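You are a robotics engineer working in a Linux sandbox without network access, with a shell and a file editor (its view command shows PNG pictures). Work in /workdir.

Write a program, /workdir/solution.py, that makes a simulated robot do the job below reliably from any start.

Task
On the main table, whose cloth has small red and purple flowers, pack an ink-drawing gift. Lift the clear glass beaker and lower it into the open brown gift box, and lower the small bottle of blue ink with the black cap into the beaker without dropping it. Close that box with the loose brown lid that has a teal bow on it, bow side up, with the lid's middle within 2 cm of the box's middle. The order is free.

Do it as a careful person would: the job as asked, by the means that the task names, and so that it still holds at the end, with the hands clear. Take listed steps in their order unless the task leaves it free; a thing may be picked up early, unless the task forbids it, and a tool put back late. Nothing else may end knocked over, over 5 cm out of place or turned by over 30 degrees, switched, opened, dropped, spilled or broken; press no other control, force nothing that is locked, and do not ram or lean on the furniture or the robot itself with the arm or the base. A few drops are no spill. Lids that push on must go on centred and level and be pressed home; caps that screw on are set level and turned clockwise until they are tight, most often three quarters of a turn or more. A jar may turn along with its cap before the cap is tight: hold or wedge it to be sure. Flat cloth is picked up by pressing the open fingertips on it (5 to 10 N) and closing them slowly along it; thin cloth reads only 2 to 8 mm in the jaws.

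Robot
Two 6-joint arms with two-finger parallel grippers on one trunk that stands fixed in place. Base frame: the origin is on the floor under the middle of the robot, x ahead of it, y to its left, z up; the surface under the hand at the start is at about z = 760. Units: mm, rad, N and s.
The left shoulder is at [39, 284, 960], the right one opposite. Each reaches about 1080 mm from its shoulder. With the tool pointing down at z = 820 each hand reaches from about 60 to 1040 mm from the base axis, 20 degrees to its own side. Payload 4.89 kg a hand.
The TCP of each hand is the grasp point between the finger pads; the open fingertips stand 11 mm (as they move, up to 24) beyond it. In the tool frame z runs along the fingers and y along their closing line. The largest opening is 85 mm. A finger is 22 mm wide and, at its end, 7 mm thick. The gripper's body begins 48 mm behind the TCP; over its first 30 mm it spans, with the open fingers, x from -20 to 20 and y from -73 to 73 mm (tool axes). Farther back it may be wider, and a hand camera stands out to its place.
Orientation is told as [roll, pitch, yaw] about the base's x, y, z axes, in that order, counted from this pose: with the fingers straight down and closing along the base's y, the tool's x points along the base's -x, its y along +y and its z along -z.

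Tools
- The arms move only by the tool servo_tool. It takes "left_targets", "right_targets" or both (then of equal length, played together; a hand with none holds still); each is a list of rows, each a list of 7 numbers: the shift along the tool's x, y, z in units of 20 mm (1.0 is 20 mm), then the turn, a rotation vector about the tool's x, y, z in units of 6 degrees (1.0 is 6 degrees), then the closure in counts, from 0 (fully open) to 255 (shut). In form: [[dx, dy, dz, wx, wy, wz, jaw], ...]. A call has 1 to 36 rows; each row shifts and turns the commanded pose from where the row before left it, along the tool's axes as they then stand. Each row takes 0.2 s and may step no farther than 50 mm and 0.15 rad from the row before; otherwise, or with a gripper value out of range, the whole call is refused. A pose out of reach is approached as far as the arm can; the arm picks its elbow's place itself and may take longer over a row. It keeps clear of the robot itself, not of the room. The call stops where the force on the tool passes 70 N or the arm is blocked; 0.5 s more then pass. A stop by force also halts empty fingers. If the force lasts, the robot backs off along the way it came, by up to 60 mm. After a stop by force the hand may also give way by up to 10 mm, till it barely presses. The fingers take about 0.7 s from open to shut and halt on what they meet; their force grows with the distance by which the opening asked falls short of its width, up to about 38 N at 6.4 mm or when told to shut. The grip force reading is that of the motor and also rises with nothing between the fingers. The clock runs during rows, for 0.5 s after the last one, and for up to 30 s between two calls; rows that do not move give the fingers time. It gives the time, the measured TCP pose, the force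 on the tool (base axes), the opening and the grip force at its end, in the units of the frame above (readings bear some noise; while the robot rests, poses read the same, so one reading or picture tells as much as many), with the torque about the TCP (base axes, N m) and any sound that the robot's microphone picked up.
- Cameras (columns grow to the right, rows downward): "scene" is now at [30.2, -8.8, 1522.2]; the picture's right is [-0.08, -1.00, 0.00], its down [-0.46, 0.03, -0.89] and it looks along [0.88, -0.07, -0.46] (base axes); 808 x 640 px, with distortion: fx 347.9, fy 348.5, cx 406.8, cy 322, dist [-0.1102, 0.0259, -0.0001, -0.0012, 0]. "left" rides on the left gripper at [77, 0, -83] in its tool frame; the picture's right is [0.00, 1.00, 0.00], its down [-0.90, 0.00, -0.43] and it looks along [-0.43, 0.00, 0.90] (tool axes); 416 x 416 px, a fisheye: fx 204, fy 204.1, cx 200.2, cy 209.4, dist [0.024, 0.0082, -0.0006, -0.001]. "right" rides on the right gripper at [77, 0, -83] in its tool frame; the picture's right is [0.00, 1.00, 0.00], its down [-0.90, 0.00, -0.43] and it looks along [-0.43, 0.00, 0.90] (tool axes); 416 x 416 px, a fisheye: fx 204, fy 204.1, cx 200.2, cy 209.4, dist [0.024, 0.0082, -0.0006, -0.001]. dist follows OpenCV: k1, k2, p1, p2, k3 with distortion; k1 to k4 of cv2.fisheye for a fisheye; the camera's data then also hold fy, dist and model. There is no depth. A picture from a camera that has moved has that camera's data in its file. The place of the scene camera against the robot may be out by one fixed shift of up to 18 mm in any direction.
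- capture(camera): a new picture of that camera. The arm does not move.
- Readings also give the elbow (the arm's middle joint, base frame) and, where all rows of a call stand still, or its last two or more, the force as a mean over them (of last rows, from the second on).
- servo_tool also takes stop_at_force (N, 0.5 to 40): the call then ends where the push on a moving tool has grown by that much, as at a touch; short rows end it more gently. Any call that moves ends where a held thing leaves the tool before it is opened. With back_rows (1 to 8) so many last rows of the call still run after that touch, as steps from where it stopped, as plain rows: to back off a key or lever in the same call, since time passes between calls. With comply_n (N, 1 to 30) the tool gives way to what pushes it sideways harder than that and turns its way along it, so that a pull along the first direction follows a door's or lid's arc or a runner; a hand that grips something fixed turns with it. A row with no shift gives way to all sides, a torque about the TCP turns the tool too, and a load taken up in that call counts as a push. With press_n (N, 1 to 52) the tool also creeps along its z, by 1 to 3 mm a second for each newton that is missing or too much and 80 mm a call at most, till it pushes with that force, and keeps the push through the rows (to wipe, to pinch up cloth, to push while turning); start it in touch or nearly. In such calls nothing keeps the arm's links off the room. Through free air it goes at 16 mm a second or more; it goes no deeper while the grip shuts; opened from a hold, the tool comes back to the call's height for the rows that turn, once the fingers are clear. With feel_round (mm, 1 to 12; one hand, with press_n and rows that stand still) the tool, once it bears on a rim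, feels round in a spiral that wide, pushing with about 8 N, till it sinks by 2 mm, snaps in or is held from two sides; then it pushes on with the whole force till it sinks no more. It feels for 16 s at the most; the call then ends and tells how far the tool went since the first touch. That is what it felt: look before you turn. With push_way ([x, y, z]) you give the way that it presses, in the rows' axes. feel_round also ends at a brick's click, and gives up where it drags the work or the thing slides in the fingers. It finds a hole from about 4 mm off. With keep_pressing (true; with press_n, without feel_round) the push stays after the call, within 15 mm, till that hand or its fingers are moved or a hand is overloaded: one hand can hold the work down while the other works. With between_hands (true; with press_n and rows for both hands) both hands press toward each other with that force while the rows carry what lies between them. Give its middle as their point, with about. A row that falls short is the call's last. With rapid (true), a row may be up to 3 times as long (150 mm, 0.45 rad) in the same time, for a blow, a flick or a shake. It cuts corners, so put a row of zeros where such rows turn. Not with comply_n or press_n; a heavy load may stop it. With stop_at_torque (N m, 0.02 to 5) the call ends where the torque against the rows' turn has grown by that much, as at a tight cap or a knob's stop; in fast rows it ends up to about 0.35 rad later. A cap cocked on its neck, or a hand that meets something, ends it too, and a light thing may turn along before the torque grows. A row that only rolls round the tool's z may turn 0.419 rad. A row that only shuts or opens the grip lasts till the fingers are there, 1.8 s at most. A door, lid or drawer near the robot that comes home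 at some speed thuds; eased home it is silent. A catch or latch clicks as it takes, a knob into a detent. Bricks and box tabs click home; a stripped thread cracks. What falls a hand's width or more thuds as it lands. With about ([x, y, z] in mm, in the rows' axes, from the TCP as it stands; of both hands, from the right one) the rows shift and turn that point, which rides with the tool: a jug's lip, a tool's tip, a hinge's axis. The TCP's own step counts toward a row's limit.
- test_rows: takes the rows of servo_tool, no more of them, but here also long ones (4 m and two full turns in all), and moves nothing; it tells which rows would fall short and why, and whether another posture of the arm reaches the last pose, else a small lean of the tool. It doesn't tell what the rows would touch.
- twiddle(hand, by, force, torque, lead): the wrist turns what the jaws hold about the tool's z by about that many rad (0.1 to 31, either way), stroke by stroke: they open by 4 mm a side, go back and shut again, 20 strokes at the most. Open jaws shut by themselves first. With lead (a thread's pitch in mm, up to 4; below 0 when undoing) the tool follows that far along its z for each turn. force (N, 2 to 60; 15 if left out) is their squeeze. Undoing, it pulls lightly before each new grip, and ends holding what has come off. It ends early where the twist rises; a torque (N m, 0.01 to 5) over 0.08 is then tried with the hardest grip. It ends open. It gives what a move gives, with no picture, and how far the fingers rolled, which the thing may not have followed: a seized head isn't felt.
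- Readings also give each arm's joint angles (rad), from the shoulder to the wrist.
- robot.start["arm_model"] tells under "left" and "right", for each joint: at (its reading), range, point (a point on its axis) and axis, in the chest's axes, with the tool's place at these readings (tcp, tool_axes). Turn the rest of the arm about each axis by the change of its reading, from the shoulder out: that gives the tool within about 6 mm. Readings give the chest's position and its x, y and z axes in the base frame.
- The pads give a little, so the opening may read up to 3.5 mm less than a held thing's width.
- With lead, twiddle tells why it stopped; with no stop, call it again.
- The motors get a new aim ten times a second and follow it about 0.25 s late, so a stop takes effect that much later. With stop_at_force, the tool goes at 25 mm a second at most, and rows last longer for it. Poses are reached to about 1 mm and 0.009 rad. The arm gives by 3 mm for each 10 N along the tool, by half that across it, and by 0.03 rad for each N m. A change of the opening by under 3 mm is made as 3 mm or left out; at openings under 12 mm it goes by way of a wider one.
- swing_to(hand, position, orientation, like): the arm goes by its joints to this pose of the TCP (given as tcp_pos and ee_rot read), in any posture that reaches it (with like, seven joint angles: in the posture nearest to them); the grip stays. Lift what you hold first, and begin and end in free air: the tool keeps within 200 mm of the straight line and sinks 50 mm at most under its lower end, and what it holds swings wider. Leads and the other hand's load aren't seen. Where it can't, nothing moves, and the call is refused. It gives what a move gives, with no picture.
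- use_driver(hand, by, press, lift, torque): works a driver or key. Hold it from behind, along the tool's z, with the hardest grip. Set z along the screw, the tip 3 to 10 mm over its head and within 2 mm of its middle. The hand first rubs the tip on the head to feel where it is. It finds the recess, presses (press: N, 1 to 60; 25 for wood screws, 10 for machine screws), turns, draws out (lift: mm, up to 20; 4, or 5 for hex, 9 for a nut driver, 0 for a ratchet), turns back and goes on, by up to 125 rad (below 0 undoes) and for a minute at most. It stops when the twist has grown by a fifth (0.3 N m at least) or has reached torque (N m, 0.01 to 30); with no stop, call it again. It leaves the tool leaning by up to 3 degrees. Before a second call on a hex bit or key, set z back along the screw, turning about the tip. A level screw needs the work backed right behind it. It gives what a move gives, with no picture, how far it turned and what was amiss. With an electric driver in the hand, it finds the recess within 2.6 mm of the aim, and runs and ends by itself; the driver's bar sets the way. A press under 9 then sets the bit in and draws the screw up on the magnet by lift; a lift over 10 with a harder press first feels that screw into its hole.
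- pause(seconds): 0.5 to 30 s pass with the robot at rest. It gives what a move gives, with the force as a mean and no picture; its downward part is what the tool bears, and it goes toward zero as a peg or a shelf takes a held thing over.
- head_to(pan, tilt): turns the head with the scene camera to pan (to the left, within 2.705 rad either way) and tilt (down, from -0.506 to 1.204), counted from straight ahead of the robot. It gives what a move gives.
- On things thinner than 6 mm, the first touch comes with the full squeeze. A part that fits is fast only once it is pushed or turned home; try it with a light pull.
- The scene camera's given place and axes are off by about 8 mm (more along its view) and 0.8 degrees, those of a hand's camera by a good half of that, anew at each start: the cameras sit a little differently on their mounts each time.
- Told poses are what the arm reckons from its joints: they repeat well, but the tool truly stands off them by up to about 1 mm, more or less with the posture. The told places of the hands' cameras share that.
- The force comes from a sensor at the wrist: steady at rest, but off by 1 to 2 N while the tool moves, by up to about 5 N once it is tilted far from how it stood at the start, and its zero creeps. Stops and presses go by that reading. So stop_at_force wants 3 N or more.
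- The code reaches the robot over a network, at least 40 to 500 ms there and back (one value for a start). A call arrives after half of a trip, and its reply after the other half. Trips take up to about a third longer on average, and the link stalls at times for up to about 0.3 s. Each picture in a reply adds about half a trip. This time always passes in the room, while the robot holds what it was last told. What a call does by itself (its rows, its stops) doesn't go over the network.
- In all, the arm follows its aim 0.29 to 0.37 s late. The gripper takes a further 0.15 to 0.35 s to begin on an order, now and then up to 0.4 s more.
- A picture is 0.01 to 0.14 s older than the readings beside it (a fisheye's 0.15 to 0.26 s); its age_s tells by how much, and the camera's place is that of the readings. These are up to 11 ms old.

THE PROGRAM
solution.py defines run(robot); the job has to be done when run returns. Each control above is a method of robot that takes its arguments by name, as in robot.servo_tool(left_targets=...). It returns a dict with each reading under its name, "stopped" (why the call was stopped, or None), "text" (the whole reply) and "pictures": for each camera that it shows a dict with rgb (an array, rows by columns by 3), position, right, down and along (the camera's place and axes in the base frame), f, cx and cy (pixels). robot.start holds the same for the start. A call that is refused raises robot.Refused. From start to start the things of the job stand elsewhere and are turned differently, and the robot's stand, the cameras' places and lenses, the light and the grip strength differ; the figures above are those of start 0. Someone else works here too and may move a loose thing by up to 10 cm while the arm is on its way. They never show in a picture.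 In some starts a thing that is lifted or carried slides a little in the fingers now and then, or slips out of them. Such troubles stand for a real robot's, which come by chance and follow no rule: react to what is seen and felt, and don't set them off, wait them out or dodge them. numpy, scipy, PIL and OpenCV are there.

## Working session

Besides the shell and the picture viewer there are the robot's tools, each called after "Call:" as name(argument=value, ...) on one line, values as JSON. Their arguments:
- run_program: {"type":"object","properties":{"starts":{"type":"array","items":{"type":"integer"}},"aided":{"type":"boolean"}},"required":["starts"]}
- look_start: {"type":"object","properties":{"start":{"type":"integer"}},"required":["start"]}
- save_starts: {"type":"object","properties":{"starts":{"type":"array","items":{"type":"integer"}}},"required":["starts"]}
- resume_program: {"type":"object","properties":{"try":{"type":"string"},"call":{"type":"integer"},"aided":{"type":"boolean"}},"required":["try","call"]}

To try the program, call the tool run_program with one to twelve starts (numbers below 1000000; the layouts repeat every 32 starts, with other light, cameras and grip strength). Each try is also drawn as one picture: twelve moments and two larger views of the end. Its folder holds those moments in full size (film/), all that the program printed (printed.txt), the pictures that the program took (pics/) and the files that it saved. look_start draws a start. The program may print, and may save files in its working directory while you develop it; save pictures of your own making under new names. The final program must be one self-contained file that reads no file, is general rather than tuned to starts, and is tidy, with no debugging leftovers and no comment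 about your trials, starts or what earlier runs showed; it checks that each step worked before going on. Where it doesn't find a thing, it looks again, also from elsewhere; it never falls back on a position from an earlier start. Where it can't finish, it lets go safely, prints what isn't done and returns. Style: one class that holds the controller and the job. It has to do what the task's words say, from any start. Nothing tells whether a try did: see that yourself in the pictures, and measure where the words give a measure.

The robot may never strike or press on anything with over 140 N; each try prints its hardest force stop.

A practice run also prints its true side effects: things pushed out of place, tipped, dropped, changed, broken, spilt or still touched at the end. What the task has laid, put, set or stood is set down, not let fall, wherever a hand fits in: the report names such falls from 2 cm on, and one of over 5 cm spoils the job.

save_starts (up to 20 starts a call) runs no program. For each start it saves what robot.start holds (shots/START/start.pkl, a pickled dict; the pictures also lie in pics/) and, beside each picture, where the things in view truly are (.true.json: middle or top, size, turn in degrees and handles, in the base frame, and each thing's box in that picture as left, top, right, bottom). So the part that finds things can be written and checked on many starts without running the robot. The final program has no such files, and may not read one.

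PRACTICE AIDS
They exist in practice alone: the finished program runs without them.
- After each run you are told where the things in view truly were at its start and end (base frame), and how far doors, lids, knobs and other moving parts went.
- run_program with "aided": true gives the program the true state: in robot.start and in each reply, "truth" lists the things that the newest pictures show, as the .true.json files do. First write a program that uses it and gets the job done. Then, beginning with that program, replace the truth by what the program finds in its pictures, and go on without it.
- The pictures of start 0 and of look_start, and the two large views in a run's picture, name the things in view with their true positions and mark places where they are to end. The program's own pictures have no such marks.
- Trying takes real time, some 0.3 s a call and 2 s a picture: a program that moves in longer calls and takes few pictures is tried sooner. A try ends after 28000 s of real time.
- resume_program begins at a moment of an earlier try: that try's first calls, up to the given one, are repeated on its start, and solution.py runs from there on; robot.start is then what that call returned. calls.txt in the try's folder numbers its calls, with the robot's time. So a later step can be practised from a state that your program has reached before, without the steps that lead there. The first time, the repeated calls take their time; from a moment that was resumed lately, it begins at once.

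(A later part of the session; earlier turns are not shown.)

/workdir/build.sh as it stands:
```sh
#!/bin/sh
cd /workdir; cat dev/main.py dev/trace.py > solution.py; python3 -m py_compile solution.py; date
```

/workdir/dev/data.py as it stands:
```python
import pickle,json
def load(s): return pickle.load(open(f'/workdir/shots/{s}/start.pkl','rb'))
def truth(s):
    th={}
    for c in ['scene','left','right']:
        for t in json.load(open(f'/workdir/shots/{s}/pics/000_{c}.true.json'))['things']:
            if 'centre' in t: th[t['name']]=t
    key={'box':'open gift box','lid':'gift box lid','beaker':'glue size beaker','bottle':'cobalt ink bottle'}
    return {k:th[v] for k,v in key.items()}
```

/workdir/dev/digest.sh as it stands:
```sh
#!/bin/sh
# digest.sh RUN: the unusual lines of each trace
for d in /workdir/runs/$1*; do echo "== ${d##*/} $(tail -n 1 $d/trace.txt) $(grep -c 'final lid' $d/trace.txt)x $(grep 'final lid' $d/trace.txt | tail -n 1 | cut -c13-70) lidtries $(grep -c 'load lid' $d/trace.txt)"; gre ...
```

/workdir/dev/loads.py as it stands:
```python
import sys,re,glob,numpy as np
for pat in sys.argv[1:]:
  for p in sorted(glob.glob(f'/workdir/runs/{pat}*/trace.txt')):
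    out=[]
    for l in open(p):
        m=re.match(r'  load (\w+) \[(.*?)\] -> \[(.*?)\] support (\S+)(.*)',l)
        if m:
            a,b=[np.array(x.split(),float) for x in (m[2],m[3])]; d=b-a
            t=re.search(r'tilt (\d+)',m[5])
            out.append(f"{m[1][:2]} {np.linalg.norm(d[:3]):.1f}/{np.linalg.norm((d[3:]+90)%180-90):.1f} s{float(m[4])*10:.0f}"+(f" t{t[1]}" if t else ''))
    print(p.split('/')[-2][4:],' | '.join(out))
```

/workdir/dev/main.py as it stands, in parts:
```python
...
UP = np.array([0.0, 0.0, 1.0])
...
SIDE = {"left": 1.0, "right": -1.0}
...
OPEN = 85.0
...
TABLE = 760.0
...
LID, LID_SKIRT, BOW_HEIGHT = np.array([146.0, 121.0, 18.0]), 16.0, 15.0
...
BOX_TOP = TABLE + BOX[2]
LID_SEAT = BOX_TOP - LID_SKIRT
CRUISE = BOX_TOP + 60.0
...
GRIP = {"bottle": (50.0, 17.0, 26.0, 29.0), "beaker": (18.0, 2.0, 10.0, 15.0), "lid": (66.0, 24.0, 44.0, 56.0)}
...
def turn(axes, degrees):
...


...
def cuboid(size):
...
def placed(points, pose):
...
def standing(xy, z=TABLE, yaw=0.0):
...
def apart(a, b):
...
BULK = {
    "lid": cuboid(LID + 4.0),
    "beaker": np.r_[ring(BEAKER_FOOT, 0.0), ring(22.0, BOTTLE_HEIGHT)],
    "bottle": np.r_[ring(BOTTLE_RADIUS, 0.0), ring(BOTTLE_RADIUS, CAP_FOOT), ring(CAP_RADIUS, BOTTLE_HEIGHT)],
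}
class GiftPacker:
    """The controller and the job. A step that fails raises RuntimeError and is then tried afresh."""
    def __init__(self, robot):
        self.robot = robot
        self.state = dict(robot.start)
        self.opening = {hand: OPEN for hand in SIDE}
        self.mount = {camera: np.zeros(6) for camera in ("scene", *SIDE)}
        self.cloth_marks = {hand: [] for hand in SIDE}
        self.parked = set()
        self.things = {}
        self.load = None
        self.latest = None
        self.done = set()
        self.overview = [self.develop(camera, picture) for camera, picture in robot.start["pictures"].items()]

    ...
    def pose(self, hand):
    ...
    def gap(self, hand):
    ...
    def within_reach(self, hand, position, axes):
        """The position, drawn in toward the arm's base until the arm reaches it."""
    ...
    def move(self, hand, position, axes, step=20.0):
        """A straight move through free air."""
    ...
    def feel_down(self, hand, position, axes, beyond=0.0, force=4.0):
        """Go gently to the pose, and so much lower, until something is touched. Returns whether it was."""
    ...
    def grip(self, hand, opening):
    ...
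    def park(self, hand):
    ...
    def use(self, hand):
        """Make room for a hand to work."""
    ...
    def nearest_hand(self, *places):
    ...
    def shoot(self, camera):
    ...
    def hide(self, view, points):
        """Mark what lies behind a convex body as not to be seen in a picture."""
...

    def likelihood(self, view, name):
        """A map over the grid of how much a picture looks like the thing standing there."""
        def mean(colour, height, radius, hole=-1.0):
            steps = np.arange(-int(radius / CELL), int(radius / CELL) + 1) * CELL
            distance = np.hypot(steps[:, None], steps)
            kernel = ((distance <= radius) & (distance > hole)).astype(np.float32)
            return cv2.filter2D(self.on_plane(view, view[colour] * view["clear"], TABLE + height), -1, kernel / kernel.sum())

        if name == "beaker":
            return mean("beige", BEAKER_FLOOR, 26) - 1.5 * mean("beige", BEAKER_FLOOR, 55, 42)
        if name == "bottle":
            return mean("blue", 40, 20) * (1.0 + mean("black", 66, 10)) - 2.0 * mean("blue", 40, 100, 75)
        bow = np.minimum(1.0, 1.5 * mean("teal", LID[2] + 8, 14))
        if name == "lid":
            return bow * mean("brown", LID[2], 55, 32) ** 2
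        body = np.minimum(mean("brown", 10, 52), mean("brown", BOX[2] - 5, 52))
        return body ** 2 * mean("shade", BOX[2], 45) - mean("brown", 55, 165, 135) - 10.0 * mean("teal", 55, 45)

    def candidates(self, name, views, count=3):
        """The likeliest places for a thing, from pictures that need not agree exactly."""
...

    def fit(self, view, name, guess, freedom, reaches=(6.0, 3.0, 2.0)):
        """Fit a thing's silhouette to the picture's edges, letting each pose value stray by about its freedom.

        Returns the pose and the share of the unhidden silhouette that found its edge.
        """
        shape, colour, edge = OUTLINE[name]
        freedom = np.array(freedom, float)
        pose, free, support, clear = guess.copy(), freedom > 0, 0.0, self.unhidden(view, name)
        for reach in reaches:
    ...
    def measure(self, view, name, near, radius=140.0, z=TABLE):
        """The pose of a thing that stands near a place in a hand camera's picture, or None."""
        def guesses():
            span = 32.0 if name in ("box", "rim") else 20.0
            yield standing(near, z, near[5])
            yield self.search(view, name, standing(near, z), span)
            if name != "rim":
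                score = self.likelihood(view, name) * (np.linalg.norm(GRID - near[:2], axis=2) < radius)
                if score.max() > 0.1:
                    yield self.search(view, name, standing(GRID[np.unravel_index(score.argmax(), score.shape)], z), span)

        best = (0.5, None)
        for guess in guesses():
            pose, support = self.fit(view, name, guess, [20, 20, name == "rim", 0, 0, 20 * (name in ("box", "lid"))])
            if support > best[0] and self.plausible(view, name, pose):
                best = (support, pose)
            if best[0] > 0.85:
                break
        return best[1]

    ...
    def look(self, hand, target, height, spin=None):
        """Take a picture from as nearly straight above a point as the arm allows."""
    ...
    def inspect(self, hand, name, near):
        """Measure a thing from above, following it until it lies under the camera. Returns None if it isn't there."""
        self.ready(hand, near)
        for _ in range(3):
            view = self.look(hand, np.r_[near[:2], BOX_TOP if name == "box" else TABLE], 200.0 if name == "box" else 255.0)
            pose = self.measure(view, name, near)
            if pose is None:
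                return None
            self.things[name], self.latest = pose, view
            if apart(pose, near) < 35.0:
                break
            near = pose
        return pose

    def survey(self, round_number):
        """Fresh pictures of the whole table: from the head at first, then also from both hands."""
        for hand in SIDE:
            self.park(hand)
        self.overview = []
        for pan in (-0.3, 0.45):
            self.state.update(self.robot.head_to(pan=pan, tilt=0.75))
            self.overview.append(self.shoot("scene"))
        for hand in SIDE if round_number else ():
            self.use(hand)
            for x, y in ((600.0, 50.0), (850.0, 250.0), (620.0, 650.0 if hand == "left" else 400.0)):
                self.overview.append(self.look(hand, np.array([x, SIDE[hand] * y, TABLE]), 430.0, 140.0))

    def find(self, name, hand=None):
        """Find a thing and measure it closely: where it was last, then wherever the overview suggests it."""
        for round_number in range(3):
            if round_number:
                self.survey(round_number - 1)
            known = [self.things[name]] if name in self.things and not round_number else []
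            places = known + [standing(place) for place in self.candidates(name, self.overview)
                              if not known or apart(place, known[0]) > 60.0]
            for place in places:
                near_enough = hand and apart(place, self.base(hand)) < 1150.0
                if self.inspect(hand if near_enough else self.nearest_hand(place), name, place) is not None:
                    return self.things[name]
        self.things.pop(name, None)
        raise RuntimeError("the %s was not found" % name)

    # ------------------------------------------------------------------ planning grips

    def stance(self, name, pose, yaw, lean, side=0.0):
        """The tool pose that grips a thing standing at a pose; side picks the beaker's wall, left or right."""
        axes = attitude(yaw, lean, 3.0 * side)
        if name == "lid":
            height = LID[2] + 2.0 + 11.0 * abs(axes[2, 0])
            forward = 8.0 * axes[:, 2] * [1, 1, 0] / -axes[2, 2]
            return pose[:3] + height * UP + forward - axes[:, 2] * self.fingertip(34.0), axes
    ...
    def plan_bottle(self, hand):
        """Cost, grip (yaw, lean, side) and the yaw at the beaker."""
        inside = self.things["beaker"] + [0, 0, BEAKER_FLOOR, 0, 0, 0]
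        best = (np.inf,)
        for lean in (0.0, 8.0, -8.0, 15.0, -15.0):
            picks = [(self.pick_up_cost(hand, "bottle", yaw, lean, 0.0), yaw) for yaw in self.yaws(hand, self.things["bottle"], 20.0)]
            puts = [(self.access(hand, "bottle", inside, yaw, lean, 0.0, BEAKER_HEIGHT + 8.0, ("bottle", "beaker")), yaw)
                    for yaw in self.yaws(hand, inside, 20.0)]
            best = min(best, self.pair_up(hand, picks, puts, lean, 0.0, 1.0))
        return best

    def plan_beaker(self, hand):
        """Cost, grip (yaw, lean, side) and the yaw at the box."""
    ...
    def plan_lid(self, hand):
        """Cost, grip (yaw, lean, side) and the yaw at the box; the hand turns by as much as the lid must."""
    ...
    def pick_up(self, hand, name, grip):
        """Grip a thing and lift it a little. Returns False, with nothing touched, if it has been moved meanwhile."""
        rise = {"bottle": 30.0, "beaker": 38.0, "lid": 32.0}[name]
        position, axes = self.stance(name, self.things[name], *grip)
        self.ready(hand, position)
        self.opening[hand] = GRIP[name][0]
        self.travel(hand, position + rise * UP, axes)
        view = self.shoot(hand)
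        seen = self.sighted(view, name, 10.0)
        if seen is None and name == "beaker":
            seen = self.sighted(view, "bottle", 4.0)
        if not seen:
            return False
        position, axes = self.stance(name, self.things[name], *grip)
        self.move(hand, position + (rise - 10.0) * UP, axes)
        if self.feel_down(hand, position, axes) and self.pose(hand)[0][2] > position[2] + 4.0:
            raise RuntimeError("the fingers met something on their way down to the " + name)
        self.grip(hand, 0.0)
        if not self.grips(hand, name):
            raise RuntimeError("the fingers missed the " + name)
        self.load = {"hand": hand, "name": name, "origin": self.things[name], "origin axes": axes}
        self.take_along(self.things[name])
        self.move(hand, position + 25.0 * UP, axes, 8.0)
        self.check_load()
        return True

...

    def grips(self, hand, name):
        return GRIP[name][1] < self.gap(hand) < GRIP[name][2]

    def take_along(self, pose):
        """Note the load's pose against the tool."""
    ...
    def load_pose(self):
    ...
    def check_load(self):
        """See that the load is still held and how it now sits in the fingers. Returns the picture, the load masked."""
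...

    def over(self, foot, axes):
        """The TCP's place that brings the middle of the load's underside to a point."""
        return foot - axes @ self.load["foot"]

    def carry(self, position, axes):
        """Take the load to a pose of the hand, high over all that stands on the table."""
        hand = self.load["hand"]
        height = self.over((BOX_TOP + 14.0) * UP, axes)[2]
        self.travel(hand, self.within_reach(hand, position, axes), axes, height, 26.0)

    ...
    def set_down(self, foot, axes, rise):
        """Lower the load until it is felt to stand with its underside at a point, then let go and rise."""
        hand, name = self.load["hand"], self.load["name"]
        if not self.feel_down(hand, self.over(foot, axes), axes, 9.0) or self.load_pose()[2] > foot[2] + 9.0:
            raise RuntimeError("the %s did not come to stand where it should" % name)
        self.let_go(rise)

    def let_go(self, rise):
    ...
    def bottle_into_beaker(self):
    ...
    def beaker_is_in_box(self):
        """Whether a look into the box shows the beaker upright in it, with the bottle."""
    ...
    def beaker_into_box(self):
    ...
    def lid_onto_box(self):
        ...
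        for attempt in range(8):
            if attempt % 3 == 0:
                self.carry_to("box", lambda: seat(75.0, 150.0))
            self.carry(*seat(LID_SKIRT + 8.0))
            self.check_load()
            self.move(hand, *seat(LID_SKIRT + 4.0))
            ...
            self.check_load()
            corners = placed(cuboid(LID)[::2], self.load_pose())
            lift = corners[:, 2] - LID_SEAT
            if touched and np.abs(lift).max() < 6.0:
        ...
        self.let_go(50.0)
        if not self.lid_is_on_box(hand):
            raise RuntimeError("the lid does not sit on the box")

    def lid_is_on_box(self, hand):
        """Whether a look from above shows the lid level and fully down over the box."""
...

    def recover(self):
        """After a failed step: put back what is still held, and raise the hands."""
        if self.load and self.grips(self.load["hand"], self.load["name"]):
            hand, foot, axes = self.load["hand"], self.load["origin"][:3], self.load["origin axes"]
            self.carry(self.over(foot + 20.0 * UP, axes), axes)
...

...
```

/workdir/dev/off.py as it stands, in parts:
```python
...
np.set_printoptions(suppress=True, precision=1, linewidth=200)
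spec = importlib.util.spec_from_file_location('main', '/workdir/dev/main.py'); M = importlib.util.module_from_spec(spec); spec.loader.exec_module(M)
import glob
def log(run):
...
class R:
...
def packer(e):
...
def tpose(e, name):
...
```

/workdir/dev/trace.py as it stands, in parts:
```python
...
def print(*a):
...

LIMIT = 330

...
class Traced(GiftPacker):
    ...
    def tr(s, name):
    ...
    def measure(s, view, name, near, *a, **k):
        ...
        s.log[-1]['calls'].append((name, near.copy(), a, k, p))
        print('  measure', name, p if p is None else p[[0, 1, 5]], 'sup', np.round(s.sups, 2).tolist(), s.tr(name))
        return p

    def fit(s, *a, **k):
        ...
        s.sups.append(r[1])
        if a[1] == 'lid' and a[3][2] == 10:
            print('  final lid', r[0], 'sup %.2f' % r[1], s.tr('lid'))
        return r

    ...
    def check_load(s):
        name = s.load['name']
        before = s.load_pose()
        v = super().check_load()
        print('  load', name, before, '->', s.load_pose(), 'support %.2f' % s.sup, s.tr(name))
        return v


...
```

```bash
cd /workdir; dev/digest.sh 011 | cut -c1-110; cd dev; python3 loads.py 011; python3 replay.py 011
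```

```text
== 011_start41   END t=137.9 1x [984.5  62.6 851.1   0.3   0.1  39.5] sup 1.00 true [984.0 lidtries 4
== 011_start42   END t=191.4 1x [943.2 109.3 850.3   0.1  -0.   93. ] sup 1.00 true [944.0 lidtries 4
== 011_start44   END t=145.5 1x [907.3 316.3 851.6  -0.    0.4  41.5] sup 0.99 true [908.0 lidtries 4
== 011_start45   END t=142.8 1x [1013.1  163.7  851.8    0.    -0.1   45.4] sup 1.00 true  lidtries 4
== 011_start46   END t=144.2 1x [823.6 222.3 850.4   0.7  -0.  109.6] sup 1.00 true [823.0 lidtries 4
== 011_start48   END t=173.2 1x [848.8 200.7 850.4   0.3  -0.3  91.7] sup 1.00 true [850.0 lidtries 4
== 011_start49   END t=169.8 1x [871.3  -1.7 850.9  -0.2  -0.1 137.1] sup 0.99 true [871.0 lidtries 4
== 011_start50   END t=159.0 1x [998.8 183.2 851.9  -0.1   0.1 165.1] sup 1.00 true [999.0 lidtries 4
== 011_start51   END t=150.9 1x [1020.5   79.4  851.9    0.6   -0.   101.5] sup 0.97 true  lidtries 4
== 011_start52   END t=141.3 1x [824.5 323.4 852.3  -0.    0.3  42.1] sup 0.98 true [824.0 lidtries 4
== 011_start53   END t=149.0 1x [897.4 116.4 851.2   0.2  -0.  125.1] sup 1.00 true [897.0 lidtries 4
== 011_start54   END t=152.4 1x [810.2 241.8 851.2   0.2   0.2  48.6] sup 1.00 true [812.0 lidtries 4
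start41 bo 1.2/1.0 s9 t0 | bo 0.7/0.3 s9 t0 | be 5.4/0.0 s10 t1 | be 2.8/0.0 s9 t1 | li 0.5/0.2 s10 t0 | li 2.7/4.7 s7 t0 | li 2.8/4.5 s10 t4 | li 0.4/0.2 s10 t0
start42 bo 1.9/0.9 s9 t0 | bo 0.2/0.4 s9 t0 | be 2.4/0.0 s7 t1 | be 1.3/0.0 s5 t1 | li 1.3/0.2 s10 t0 | li 0.9/1.8 s8 t0 | li 0.6/1.3 s10 t2 | li 0.5/0.2 s10 t0
start44 bo 3.9/1.4 s10 t0 | bo 0.6/0.2 s10 t1 | be 3.1/0.0 s10 t2 | be 0.8/0.0 s8 t2 | li 1.0/0.2 s10 t0 | li 0.7/0.2 s10 t0 | li 0.6/0.1 s10 t0 | li 0.5/0.1 s10 t0
start45 bo 1.2/0.4 s9 t1 | bo 0.9/0.7 s10 t0 | be 3.8/0.0 s11 t0 | be 1.9/0.0 s9 t0 | li 0.7/0.6 s10 t1 | li 0.2/0.1 s8 t0 | li 0.3/1.0 s10 t1 | li 0.8/0.2 s10 t0
start46 bo 2.4/0.7 s10 t0 | bo 0.4/0.6 s10 t0 | be 1.2/0.0 s9 t2 | be 3.3/0.0 s9 t2 | li 1.1/0.5 s10 t0 | li 1.6/0.4 s10 t0 | li 0.9/1.4 s10 t1 | li 0.8/1.0 s10 t1
start48 bo 1.1/0.7 s10 t1 | bo 0.7/0.7 s10 t0 | be 4.1/0.0 s9 t1 | be 1.3/0.0 s8 t1 | li 1.8/0.2 s10 t0 | li 1.1/0.3 s10 t0 | li 0.5/0.8 s10 t1 | li 0.4/0.2 s10 t0
start49 bo 1.5/0.4 s10 t0 | bo 1.1/0.9 s10 t0 | be 3.5/0.0 s8 t1 | be 0.9/0.0 s9 t1 | li 1.1/0.4 s10 t0 | li 0.7/0.1 s8 t0 | li 0.5/0.2 s10 t0 | li 0.5/0.1 s10 t0
start50 bo 2.3/0.7 s9 t1 | bo 0.4/0.9 s10 t1 | be 3.7/0.0 s10 t0 | be 2.4/0.0 s9 t0 | li 1.0/0.2 s10 t1 | li 1.2/0.9 s10 t0 | li 0.6/1.1 s10 t1 | li 0.5/0.2 s10 t0
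start51 bo 1.0/0.8 s10 t1 | bo 0.5/0.4 s10 t0 | be 4.5/0.0 s9 t0 | be 2.2/0.0 s8 t1 | li 0.4/0.2 s10 t1 | li 1.5/0.6 s10 t0 | li 0.4/0.9 s10 t0 | li 0.3/0.5 s9 t0
start52 bo 1.4/0.9 s10 t0 | bo 0.7/0.4 s10 t1 | be 3.1/0.0 s9 t2 | be 2.6/0.0 s7 t2 | li 1.5/0.2 s10 t0 | li 0.4/0.1 s10 t0 | li 0.2/0.1 s10 t0 | li 0.5/0.2 s10 t0
start53 bo 1.6/1.3 s10 t0 | bo 1.1/0.9 s8 t1 | be 3.6/0.0 s10 t2 | be 1.8/0.0 s9 t2 | li 0.4/0.6 s10 t0 | li 1.4/0.6 s10 t1 | li 0.9/0.7 s9 t1 | li 0.7/0.5 s10 t0
start54 bo 0.5/0.1 s9 t1 | bo 0.4/0.5 s10 t0 | be 2.7/0.0 s10 t2 | be 0.5/0.0 s9 t2 | li 1.0/0.1 s10 t0 | li 0.5/0.3 s10 t0 | li 0.3/0.2 s10 t0 | li 0.4/0.4 s10 t0
011_start46 14 beaker err 1.6 [0.57, 0.57, 0.15] load None tilt 0
beaker 60 err mean/max 1.2 3.0 support min/10%/median 0.57 0.76 1.00
bottle 48 err mean/max 0.9 2.0 support min/10%/median 0.90 1.00 1.00
box 48 err mean/max 1.4 2.6 support min/10%/median 0.63 0.87 0.96
rim 12 err mean/max 1.3 2.1 support min/10%/median 1.00 1.00 1.00
lid 36 err mean/max 1.2 2.5 support min/10%/median 0.96 0.99 1.00
```

```bash
cd /workdir/dev; cat > slides.py <<'EOF'
from off import *
for pat in sys.argv[1:]:
  for path in sorted(glob.glob(f'/workdir/runs/{pat}*/log.pkl')):
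    L=pickle.load(open(path,'rb')); out=[]; last=None
    for i,e in enumerate(L):
        ld=e['load']
        if not ld: last=None; continue
        if ld['name'] not in e['truth']: continue
        g=M.GiftPacker(R(e['state'])); pos,ax=g.pose(ld['hand']); t=e['truth'][ld['name']]
        rel=ax.T@(np.array(t['centre'])-pos)
        if last is None:
            h={'bottle':39,'beaker':45,'lid':16.5}[ld['name']]
            ref=ld['foot']+ld['axes'][:,2]*h; out.append('|'+ld['name'][:2]+' g%.1f'%g.gap(ld['hand']))
        else: ref=last
        d=ax@(rel-ref); last=rel
        out.append('%.0f,%+.0f'%(np.hypot(*d[:2]),d[2]))
    print(path.split('/')[-2][4:],' '.join(out))
EOF
python3 slides.py 009_start11 009_start2 010 011; python3 show.py 3 011_start41:20,21,22 -p
```

```text
start11 |bo g21.9 0,+0 0,+0 |be g6.8 3,-0 0,+0 |li g36.0 2,-0 1,+0 1,+1 0,-1
start2 |bo g21.6 1,+0 1,+0 |be g5.5 2,+0 1,-0 |li g35.6 1,-0 0,+1 1,-1 1,-0
start1 |bo g21.6 1,+1 0,-1 |be g5.3 2,-0 0,-0 |li g35.2 1,-0 1,+1 1,-0 0,+0
start15 |bo g20.3 1,-0 1,+1 |be g5.6 1,-1 0,-1 |li g35.5 2,-0 0,-0 1,+1 1,-1
start28 |bo g20.3 1,+0 1,+0 |be g4.8 1,-0 1,-0 |li g36.0 1,+0 1,-0 0,-1 0,+1
start4 |bo g21.6 1,+0 0,-1 |be g6.0 4,+0 1,-0 |li g35.2 1,-0 1,+0 1,-1 1,-0
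start5 |bo g21.6 0,-0 0,-0 |be g7.1 3,+0 0,-1 |li g35.5 0,-0 0,-0 1,+1 1,-1
start6 |bo g22.0 1,+0 1,+0 |be g5.2 3,+0 1,-0
start7 |bo g21.6 1,+0 1,-0 |be g4.9 1,+0 0,-1 |li g34.4 2,+1 0,+0 1,-0 1,+0
start8 |bo g20.5 0,+0 1,-0 |be g5.3 0,+0 0,-0 |li g34.7 1,+0 1,-0 0,+0 0,-0
start41 |bo g20.7 1,+0 1,+0 |be g6.5 4,+1 0,-1 |li g35.5 1,+0 0,-1 1,-0 0,+0
start42 |bo g20.3 1,+1 0,-1 |be g5.5 2,+0 1,-1 |li g34.4 0,-0 0,+0 0,+0 1,-0
start44 |bo g21.6 1,-0 1,+0 |be g4.5 1,-0 1,+0 |li g35.5 1,-0 0,+1 1,-0 1,-0
start45 |bo g21.6 1,+0 1,+0 |be g5.9 3,+0 0,+0 |li g36.1 2,+0 0,-0 0,+0 0,-0
start46 |bo g22.1 1,+0 0,-0 |be g5.3 1,-0 0,+1 |li g35.6 1,-0 1,+0 1,+0 1,+0
start48 |bo g21.8 1,-0 1,-0 |be g6.1 4,-0 1,-0 |li g34.7 0,+0 1,+0 1,-0 0,-0
start49 |bo g21.8 1,-0 0,+0 |be g5.1 3,-0 1,+0 |li g31.3 0,-0 0,+0 0,+0 1,-0
start50 |bo g22.1 1,-1 1,+1 |be g6.4 2,-0 1,-0 |li g34.7 1,+0 0,-0 0,+0 1,-1
start51 |bo g21.9 1,-0 1,+0 |be g7.2 4,-0 1,+0 |li g35.1 1,-0 1,-0 0,+1 1,-0
start52 |bo g20.4 1,+1 0,-1 |be g5.2 0,+0 0,-0 |li g34.8 1,+0 1,-0 1,-0 0,+1
start53 |bo g21.9 1,-0 0,+0 |be g4.4 2,+0 0,-0 |li g33.7 0,-0 0,+1 1,-0 1,-0
start54 |bo g21.3 1,-0 0,+0 |be g5.1 1,+0 1,-0 |li g35.1 1,+0 1,-1 1,-0 0,-0
```

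View /workdir/view/a.png

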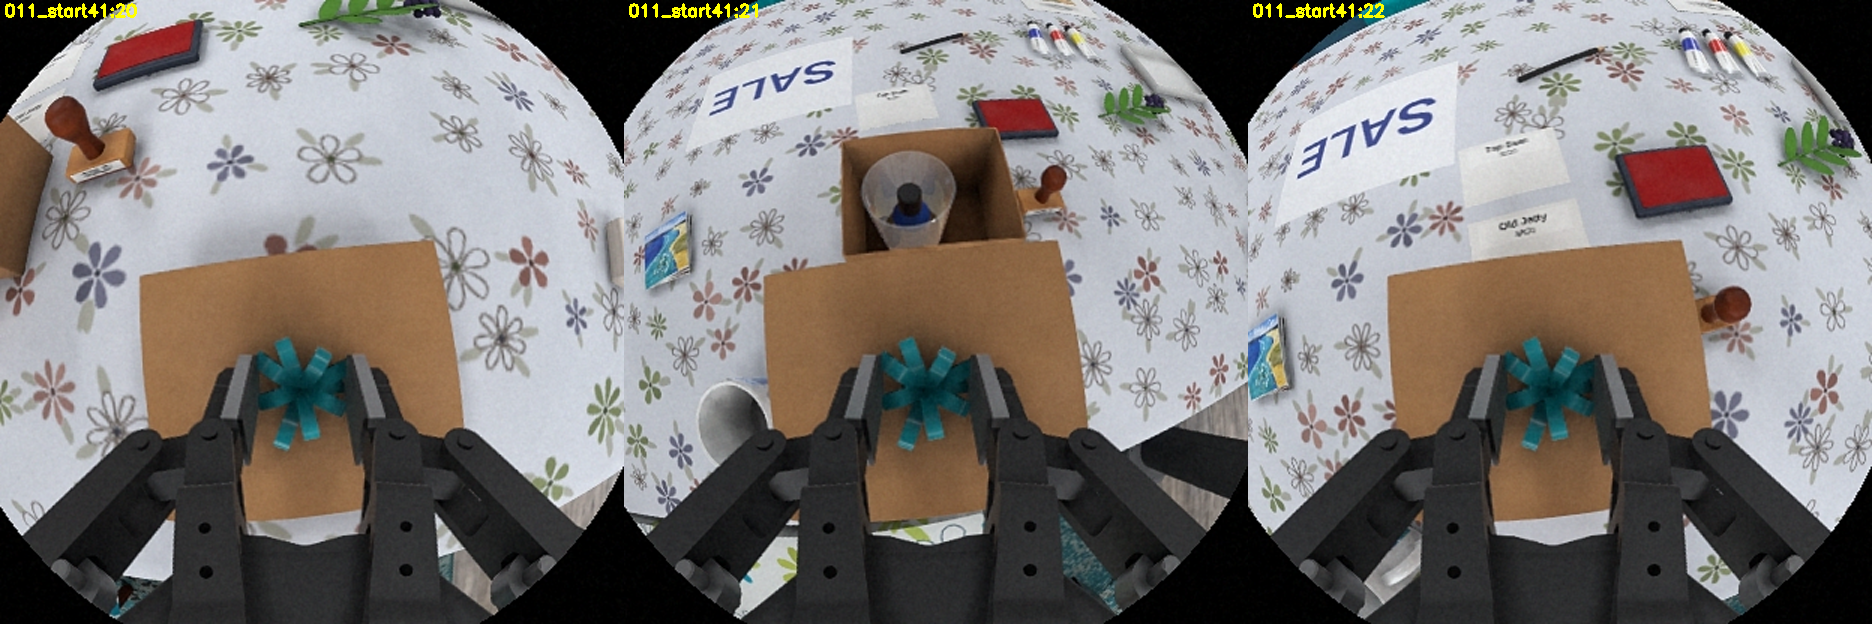

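```bash
cd /workdir/dev; cat > moved.py <<'EOF'
from off import *
for pat in sys.argv[1:]:
  for path in sorted(glob.glob(f'/workdir/runs/{pat}*/log.pkl')):
    L=pickle.load(open(path,'rb')); last={}; held=set(); out=[]
    for i,e in enumerate(L):
        if e['load']: held.add(e['load']['name'])
        for n in ('box','lid','beaker','bottle'):
            if n in e['truth'] and n not in held:
                p=tpose(e,n)
                if n in last and M.apart(p,last[n])>4: out.append(f'pic{i} {n} {last[n][:2]}->{p[:2]} hand {e["camera"]} {np.array(e["state"][e["camera"]+"_tcp_pos"]).round() if e["camera"]!="scene" else ""}')
                last[n]=p
    if out: print(path.split('/')[-2],out)
EOF
python3 moved.py 008 009 010 011; grep -v "^    t=\|  pic" ../runs/011_start49/trace.txt | cut -c1-140 | head -14; grep "t=" ../runs/011_start42/trace.txt | awk '{split($1,a,"="); if (a[2]-l>7) print $0; l=a[2]}' | cut -c1-120
```

```text
010_start8 ['pic19 lid [832.  36.]->[752.  54.] hand left [832.  38. 835.]']
  mount right [ 2.67  2.88 -1.9   0.22  0.38  0.41]
  measure beaker [ 552.8 -104.     0. ] sup [0.95] true [552.0, -104.0, 805.0] yaw -77.0 tilt 0 z [760.0, 850.0]
  measure bottle None sup [0.0, 0.0] true [528.0, -335.0, 799.0] yaw -77.0 tilt 0 z [760.0, 838.0]
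  measure bottle [ 527.9 -335.3    0. ] sup [1.0] true [528.0, -335.0, 799.0] yaw -77.0 tilt 0 z [760.0, 838.0]
plan_bottle ('right',) [np.float64(0.1), array([141.3,   0. ,   0. ]), np.float64(143.7)] 0.1s
  measure bottle [ 528.2 -335.9    0. ] sup [1.0] true [528.0, -335.0, 799.0] yaw -77.0 tilt 0 z [760.0, 838.0]
  load bottle [ 528.3 -335.8  786.     0.1    0.5   -0.5] -> [ 527.9 -335.5  784.6   -0.1    0.1   -0.5] support 0.95 true [528.0, -335.0, 8
  load bottle [ 553.2 -104.1  862.5    0.1   -0.1    1.7] -> [ 552.9 -105.1  862.2   -0.8    0.1    1.7] support 0.99 true [553.0, -104.0, 9
  measure beaker [ 552.8 -104.     0. ] sup [0.93] true [552.0, -104.0, 805.0] yaw -77.0 tilt 0 z [760.0, 850.0]
  measure beaker [ 552.7 -103.9    0. ] sup [0.96] true [552.0, -104.0, 805.0] yaw -77.0 tilt 0 z [760.0, 850.0]
  measure bottle [ 553.1 -103.8    0. ] sup [1.0] true [553.0, -103.0, 803.0] yaw -74.0 tilt 0 z [764.0, 842.0]
  mount left [ 2.08  1.82 -0.26 -0.28 -0.2   0.47]
  measure box [869.   -1.7 136.9] sup [0.0, 0.94] true [871.0, -1.0, 814.0] yaw -43.0 tilt 0 z [760.0, 868.0]
  measure beaker [ 552.6 -104.     0. ] sup [0.92] true [552.0, -104.0, 805.0] yaw -77.0 tilt 0 z [760.0, 850.0]
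    t=86.9 r n=28 [392.1, -569.6, 1123.3] gap 85.1 F [-0.1, 0.2, -0.9] 
    t=107.3 l n=36 [780.1, 68.9, 928.6] gap 18.4 F [-0.3, -0.4, 0.4] 
    t=151.0 l n=36 [794.4, 229.1, 929.5] gap 65.9 F [-0.6, -0.2, -0.2] 
    t=171.4 l n=36 [805.4, 122.9, 959.0] gap 34.4 F [0.1, 0.6, 0.1] 
```

```bash
cd /workdir/dev; cat > t13.py <<'EOF'
from off import *
import data, collections, time
rng=np.random.default_rng(0); bad=collections.defaultdict(list); n=0; leans=collections.defaultdict(list)
for s in range(32):
    st=data.load(s); T=data.truth(s)
    g=M.GiftPacker(R(st))
    if len(T)<4: print(s,'missing',set(('box','lid','beaker','bottle'))-set(T)); continue
    base={k:M.standing(t['centre'],yaw=t['yaw']) for k,t in T.items() if k in M.OUTLINE}
    for name in base:
        for rep in range(2):
            th={k:p.copy() for k,p in base.items()}
            for _ in range(50):
                a=rng.uniform(0,2*np.pi); th[name][:2]=base[name][:2]+rng.uniform(60,100)*np.array([np.cos(a),np.sin(a)])
                rad=dict(box=75,lid=78,beaker=41,bottle=19)
                if all(M.apart(th[name],p)>rad[name]+rad[k]+15 for k,p in th.items() if k!=name): break
            g.things=th; n+=1
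            if name in('bottle','beaker'):
                h=g.nearest_hand(th['bottle'],th['beaker']); r=g.plan_bottle(h)
                if r[0]==np.inf: bad['bottle plan/'+name].append((s,th['bottle'][:2].round(),th['beaker'][:2].round()))
            h=g.nearest_hand(th['box'])
            if name in('beaker','box'):
                g.things=dict(th,bottle=th['beaker']); r=g.plan_beaker(h)
                if r[0]==np.inf: bad['beaker plan/'+name].append((s,round(M.apart(th['beaker'],g.base(h))),round(M.apart(th['box'],g.base(h)))))
                else: leans['beaker'].append(r[1][1])
            if name in('lid','box'):
                g.things={k:th[k] for k in('lid','box')}; r=g.plan_lid(h)
                if r[0]==np.inf: bad['lid plan/'+name].append((s,round(M.apart(th['lid'],g.base(h))),round(M.apart(th['box'],g.base(h))),round(M.apart(th['box'],th['lid']))))
print(n//4,'per thing')
for k,v in bad.items(): print(k,len(v),v)
print(collections.Counter(leans['beaker']))
EOF
timeout 560 python3 t13.py
```

```text
64 per thing
beaker plan/box 2 [(11, 660, 1106), (19, 743, 1090)]
lid plan/box 2 [(11, 868, 1106, 307), (19, 797, 1090, 294)]
bottle plan/bottle 1 [(11, array([976., -72.]), array([563.,  -8.]))]
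lid plan/lid 1 [(25, 1052, 840, 216)]
Counter({0.0: 51, 20.0: 19, 12.0: 18, 34.0: 14, 40.0: 10, 27.0: 8, 46.0: 4, 52.0: 2})
```

```bash
cd /workdir && python3 - <<'EOF'
s=open('dev/main.py').read()

# load check: narrow pass first
old=s[s.index('''        if not self.grips(hand, name):
            raise RuntimeError("the %s is no longer'''):s.index("    def over(self")]
new='''        if not self.holding():
            raise RuntimeError("the %s is no longer in the fingers" % name)
        view = self.shoot(hand)
        freedom = np.array({"lid": [3, 3, 2, 4, 4, 4], "beaker": [6, 6, 2, 0, 0, 0], "bottle": [2, 2, 3, 4, 4, 0]}[name])
        best = (self.load_pose(), 0.3)
        for slack, reaches in ((1.0, (3.0, 3.0, 2.0)), (1.0, (10.0, 5.0, 2.0)), (3.0, (24.0, 12.0, 5.0, 2.0))):
            if best[1] < 0.65:
                best = max(best, self.fit(view, name, self.load_pose(), slack * freedom, reaches), key=lambda fit: fit[1])
        self.take_along(best[0])
        self.hide(view, placed(BULK[name], best[0]))
        return view

'''
s=s.replace(old,new)
s=s.replace('''        if not self.grips(hand, name):
            raise RuntimeError("the fingers missed''','''        if not GRIP[name][1] < self.gap(hand) < GRIP[name][2]:
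            raise RuntimeError("the fingers missed''')
s=s.replace('''    def grips(self, hand, name):
        return GRIP[name][1] < self.gap(hand) < GRIP[name][2]
''','''    def holding(self):
        return self.load is not None and self.gap(self.load["hand"]) > 1.5
''')
s=s.replace('''        if self.load and self.grips(self.load["hand"], self.load["name"]):
''','''        if self.holding():
''')
s=s.replace("for lean in (0.0, 8.0, -8.0, 15.0, -15.0):\n            picks","for lean in (0.0, 10.0, -10.0, 20.0, -20.0, 30.0, 40.0):\n            if abs(lean) >= best[0]:\n                break\n            picks")

# likelihood and measuring at a height
s=s.replace('''    def likelihood(self, view, name):
        """A map over the grid of how much a picture looks like the thing standing there."""''','''    def likelihood(self, view, name, z=TABLE):
        """A map over the grid of how much a picture looks like the thing standing there, at height z."""''')
s=s.replace('''view[colour] * view["clear"], TABLE + height), -1,''','''view[colour] * view["clear"], z + height), -1,''')
s=s.replace("score = self.likelihood(view, name) * (np.linalg","score = self.likelihood(view, name, z) * (np.linalg")
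s=s.replace('''        best = (0.5, None)
        for guess in guesses():
            pose, support = self.fit(view, name, guess, [20, 20, name == "rim", 0, 0, 20 * (name in ("box", "lid"))])
''','''        perched = name == "lid" and z > TABLE + LID[2]
        freedom = [20, 20, 10, 6, 6, 20] if perched else [20, 20, name == "rim", 0, 0, 20 * (name in ("box", "lid"))]
        best = (0.5, None)
        for guess in guesses():
            pose, support = self.fit(view, name, guess, freedom, (14.0, 7.0, 3.0, 2.0) if perched else (6.0, 3.0, 2.0))
''')
s=s.replace("def fit(self, view, name, guess, freedom, reaches=(6.0, 3.0, 2.0)):","def fit(self, view, name, guess, freedom, reaches):")
s=s.replace('''            pose = self.measure(view, name, near)
            if pose is None:
                return None
            self.things[name], self.latest''','''            pose = self.measure(view, name, near)
            if pose is None and name == "lid":
                pose = self.measure(view, name, near, z=BOX_TOP - LID_SKIRT / 2)
            if pose is None:
                return None
            self.things[name], self.latest''')

old=s[s.index("    def find(self, name"):s.index("    # ------------------------------------------------------------------ planning grips")]
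new='''    def places(self, name):
        """Places to look for a thing: where it was last, then wherever ever wider surveys suggest it.

        A suggested place is first seen from high up, since something tall may stand there.
        """
        if name in self.things:
            yield self.things.pop(name)
        for wide in (False, True):
            self.survey(wide)
            for place in self.candidates(name, self.overview):
                hand = self.nearest_hand(place)
                self.use(hand)
                view = self.look(hand, np.r_[place, TABLE], 450.0)
                yield from [standing(seen) for seen in self.candidates(name, [view]) if apart(seen, place) < 160.0][:1]

    def find(self, name, hand=None):
        """Find a thing and measure it closely, with the given hand if that is near enough."""
        for place in self.places(name):
            near_enough = hand and apart(place, self.base(hand)) < 1150.0
            if self.inspect(hand if near_enough else self.nearest_hand(place), name, place) is not None:
                return self.things[name]
        raise RuntimeError("the %s was not found" % name)

'''
s=s.replace(old,new)
s=s.replace("def survey(self, round_number):","def survey(self, wide):")
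s=s.replace('''"""Fresh pictures of the whole table: from the head at first, then also from both hands."""''','''"""Fresh pictures of the whole table: from the head and, if wide, also from both hands."""''')
s=s.replace("for hand in SIDE if round_number else ():","for hand in SIDE if wide else ():")
s=s.replace("np.array([x, SIDE[hand] * y, TABLE]), 430.0, 140.0)","np.array([x, SIDE[hand] * y, TABLE]), 450.0, 140.0)")

old=s[s.index("    def lid_is_on_box(self"):]
new='''    def lid_is_on_box(self):
        """Whether a look from above shows the lid level and fully down over the box."""
        box = self.things["box"]
        hand = self.nearest_hand(box)
        self.use(hand)
        pose = self.measure(self.look(hand, np.r_[box[:2], BOX_TOP], 210.0), "lid", box, 40.0, LID_SEAT)
        return pose is not None and apart(pose, box) < 12.0 and np.abs(self.lid_corners(pose)[:, 2] - LID_SEAT).max() < 8.0

    @staticmethod
    def lid_corners(pose):
        return placed(cuboid(LID)[::2], pose)

    def recover(self):
        """After a failed step: put back what is still held, and raise the hands."""
        if self.holding():
            hand, foot, axes = self.load["hand"], self.load["origin"][:3], self.load["origin axes"]
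            self.carry(self.over(foot + 20.0 * UP, axes), axes)
            self.feel_down(hand, self.over(foot, axes), axes, 12.0)
            self.let_go(50.0)
        elif self.load:
            self.things[self.load["name"]], self.load = standing(self.load_pose()), None
        for hand in SIDE:
            position, axes = self.pose(hand)
            if position[2] < CRUISE:
                self.grip(hand, min(self.gap(hand) + 8.0, OPEN))
                self.move(hand, self.within_reach(hand, np.r_[position[:2], CRUISE], axes), axes, 10.0)

    def pack(self, again):
        """Do what is left of the job; again means that an earlier go may have got further than it knew."""
        if "beaker into box" in self.left_to_do:
            if not (again and self.beaker_is_in_box()):
                self.bottle_into_beaker()
                self.left_to_do = ["beaker into box", "lid onto box"]
                self.beaker_into_box()
            self.left_to_do = ["lid onto box"]
            self.things = {name: pose for name, pose in self.things.items() if name in ("box", "lid")}
        if not (again and self.lid_is_on_box()):
            self.lid_onto_box()
        self.left_to_do = []

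    def withdraw(self):
        self.recover()
        for hand in SIDE:
            self.park(hand)

    def attempt(self, action, *arguments):
        try:
            action(*arguments)
            return True
        except (RuntimeError, self.robot.Refused) as trouble:
            print("Trouble:", trouble)
            return False

    def run(self):
        for name in ("box", "lid", "beaker", "bottle"):
            for place in self.candidates(name, self.overview, 1):
                self.things[name] = standing(place)
        for count in range(6):
            if self.attempt(self.recover) and self.attempt(self.pack, count > 0):
                break
        if not self.attempt(self.withdraw):
            self.attempt(self.withdraw)
        print("Not done: %s." % ", ".join(self.left_to_do) if self.left_to_do else "The gift is packed.")


def run(robot):
    GiftPacker(robot).run()
'''
s=s.replace(old,new)
s=s.replace("if not self.lid_is_on_box(hand):","if not self.lid_is_on_box():")
s=s.replace("corners = placed(cuboid(LID)[::2], self.load_pose())","corners = self.lid_corners(self.load_pose())")
s=s.replace("        self.done = set()\n",'''        self.left_to_do = ["bottle into beaker", "beaker into box", "lid onto box"]\n''')
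open('dev/main.py','w').write(s)
t=open('dev/trace.py').read()
t=t.replace('''        if a[1] == 'lid' and a[3][2] == 10:
            print('  final lid', r[0], 'sup %.2f' % r[1], s.tr('lid'))
''','')
t=t.replace("p if p is None else p[[0, 1, 5]], 'sup'","p if p is None or p[2] > 800 else p[[0, 1, 5]], 'sup'")
t=t.replace("""        before = s.load_pose()
        v = super().check_load()
        print('  load', name, before, '->', s.load_pose(), 'support %.2f' % s.sup, s.tr(name))""","""        before, s.sups = s.load_pose(), []
        v = super().check_load()
        print('  load', name, before, '->', s.load_pose(), 'support %.2f' % max(s.sups), len(s.sups), s.tr(name))""")
t=t.replace("LIMIT = 330","LIMIT = 420")
open('dev/trace.py','w').write(t)
EOF
cat > dev/digest.sh <<'EOF'
#!/bin/sh
# digest.sh RUN: the unusual lines of each trace
for d in /workdir/runs/$1*; do echo "== ${d##*start} $(tail -n 1 $d/trace.txt | cut -c7-) plans $(grep -c '^plan_' $d/trace.txt) lidchecks $(grep -c 'load lid' $d/trace.txt) none $(grep -c ' None sup' $d/trace.txt)"; grep -n "heard\|Trouble\|Error\|stopped" $d/trace.txt | grep -v "force on the tool changed by as much as was asked; the commanded pose now lies on the row's li.\?.\?$" | cut -c1-230 | head -${2:-8}; done
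EOF
cat > dev/reload.py <<'EOF'
"""redo check_load on logs, with optional false expectation, against truth"""
from off import *
import collections
stat=collections.defaultdict(list); rng=np.random.default_rng(1)
for pat in sys.argv[2:]:
  for path in sorted(glob.glob(f'/workdir/runs/{pat}*/log.pkl')):
    L=pickle.load(open(path,'rb')); first={}
    for i,e in enumerate(L):
        ld=e['load']
        if not ld or ld['name'] not in e['truth']: continue
        n=ld['name']; g,v=packer(e); g.load=dict(ld); g.shoot=lambda h:v
        k=float(sys.argv[1])
        if k:
            Rm=M.turn('y',rng.uniform(-1,1)*k*(n!='beaker' or 0.5)); g.load['foot']=Rm@(ld['foot']-[0,0,10])+[0,0,10]+np.array([1,0,1])*rng.uniform(-1,1,3)*k*0.4; g.load['axes']=Rm@ld['axes'] if n!='beaker' else ld['axes']
        g.check_load(); p=g.load_pose(); t=e['truth'][n]; h={'bottle':39,'beaker':45,'lid':16.5}[n]
        c=M.placed(np.array([[0,0,h]]),p)[0]; err=c-t['centre']; tilt=np.hypot(p[3],p[4])
        stat[n].append((np.hypot(*err[:2]),abs(err[2]),abs(tilt-t['tilt']) if n!='beaker' else 0))
        if np.hypot(*err[:2])>4.5 or abs(err[2])>5 or (n=='lid' and abs(tilt-t['tilt'])>2): print(path.split('/')[-2],i,n,err,'tilt %.1f'%tilt,t['tilt'])
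for n,x in stat.items(): print(n,len(x),'mean',np.mean(x,0),'max',np.max(x,0))
EOF
cd dev; python3 reload.py 0 010 011; echo; python3 reload.py 12 010 011 | tail -22
```

```text
011_start41 16 beaker [-0.7 -0.1  5.3] tilt 0.6 1
011_start52 16 beaker [-0.4 -2.1  5.1] tilt 0.4 2
bottle 40 mean [1.2 1.8 0.7] max [2.4 3.7 1.6]
beaker 40 mean [1.7 2.1 0. ] max [3.2 5.3 0. ]
lid 76 mean [1.4 0.6 0.4] max [2.7 2.2 1.9]

010_start4 7 bottle [ 0.3  0.7 -5.3] tilt 6.6 1
010_start5 6 bottle [-3.   2.   8.3] tilt 29.7 1
010_start5 17 beaker [-4.3  8.4  3.4] tilt 0.4 0
010_start7 6 bottle [ 0.9 -1.5  8. ] tilt 12.6 0
010_start7 23 lid [ 2.7 -1.9  0.3] tilt 3.6 0
010_start8 6 bottle [-0.6 -1.1 -7. ] tilt 9.1 0
010_start8 7 bottle [-0.4 -0.4 -5.3] tilt 4.4 0
010_start8 22 lid [-1.3  1.9  2.3] tilt 2.5 0
011_start41 6 bottle [-1.2  1.3  5. ] tilt 10.2 0
011_start41 15 beaker [-0.6 -0.5  5.3] tilt 0.3 1
011_start41 16 beaker [-0.9 -0.   6.9] tilt 0.6 1
011_start41 21 lid [3.7 0.5 1.2] tilt 4.9 0
011_start42 21 lid [-0.7  0.6 -1.5] tilt 2.4 0
011_start44 7 bottle [ 0.5 -0.5 -6.6] tilt 9.2 1
011_start48 6 bottle [ 4.3 -2.3 -3.5] tilt 18.5 1
011_start49 7 bottle [ 1.2 -1.4 -5. ] tilt 10.3 0
011_start50 7 bottle [ 0.5  0.3 -5.5] tilt 10.9 1
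011_start53 6 bottle [-1.6  0.5  5.9] tilt 11.1 0
011_start53 16 beaker [-1.6 -0.1  5.5] tilt 0.4 2
bottle 40 mean [1.5 3.9 7.6] max [ 4.8  8.3 28.7]
beaker 40 mean [1.9 2.4 0. ] max [9.4 6.9 0. ]
lid 76 mean [1.5 0.8 0.6] max [3.7 4.9 4.9]
```

```bash
cd /workdir && python3 - <<'EOF'
s=open('dev/main.py').read()
s=s.replace('"bottle": [2, 2, 3, 4, 4, 0]}','"bottle": [2, 2, 4, 1, 1, 0]}')
s=s.replace("axes, 9.0) or self.load_pose()[2] > foot[2] + 9.0:","axes, 12.0) or self.load_pose()[2] > foot[2] + 15.0:")
s=s.replace("height = self.over((BOX_TOP + 14.0) * UP, axes)[2]","height = self.over((BOX_TOP + 18.0) * UP, axes)[2]")
open('dev/main.py','w').write(s)
EOF
cat > dev/fault.py <<'EOF'


FAULT = FAULTS.get
_check = Traced.check_load


def check_load(s):
    f = FAULT(round(s.robot.start['left_tcp_pos'][0]))
    name, hand = s.load['name'], s.load['hand']
    s.count = getattr(s, 'count', {})
    s.count[name] = s.count.get(name, 0) + 1
    if f and f[0] == name and f[1] == s.count[name]:
        p, a = s.pose(hand)
        s.move(hand, p + np.array(f[2], float), a)
        print('INJECTED DROP', f)
        s.grip(hand, s.gap(hand) + 8)
        s.grip(hand, 0.0) if s.load_pose()[2] > 800 and name != 'lid' else None
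        s.move(hand, s.pose(hand)[0] + 35 * UP, a)
        s.grip(hand, 0.0)
    return _check(s)


Traced.check_load = check_load
EOF
cat > buildf.sh <<'EOF'
#!/bin/sh
# buildf.sh "{start: (name, nth check, shift)}"
cd /workdir/dev; python3 -c "
import data
print('FAULTS =', {round(data.load(s)['left_tcp_pos'][0]): f for s, f in $1.items()})" > faults.txt; cat faults.txt
cd ..; cat dev/main.py dev/trace.py dev/faults.txt dev/fault.py > solution.py; python3 -m py_compile solution.py; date
EOF
chmod +x buildf.sh; cd dev; python3 reload.py 0 010 011 | tail -3; cd ..
./buildf.sh "{23:('bottle',1,(0,0,0)), 24:('bottle',1,(0,0,97)), 25:('beaker',1,(0,0,0)), 26:('beaker',1,(0,0,97)), 27:('lid',2,(0,0,0)), 29:('lid',3,(15,10,0))}"
```

```text
bottle 40 mean [1.2 1.6 0.5] max [2.5 3.7 1.2]
beaker 40 mean [1.7 2.1 0. ] max [3.2 5.3 0. ]
lid 76 mean [1.4 0.6 0.4] max [2.7 2.2 1.9]
FAULTS = {596: ('bottle', 1, (0, 0, 0)), 544: ('bottle', 1, (0, 0, 97)), 528: ('beaker', 1, (0, 0, 0)), 527: ('beaker', 1, (0, 0, 97)), 604: ('lid', 2, (0, 0, 0)), 530: ('lid', 3, (15, 10, 0))}
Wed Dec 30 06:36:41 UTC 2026
```

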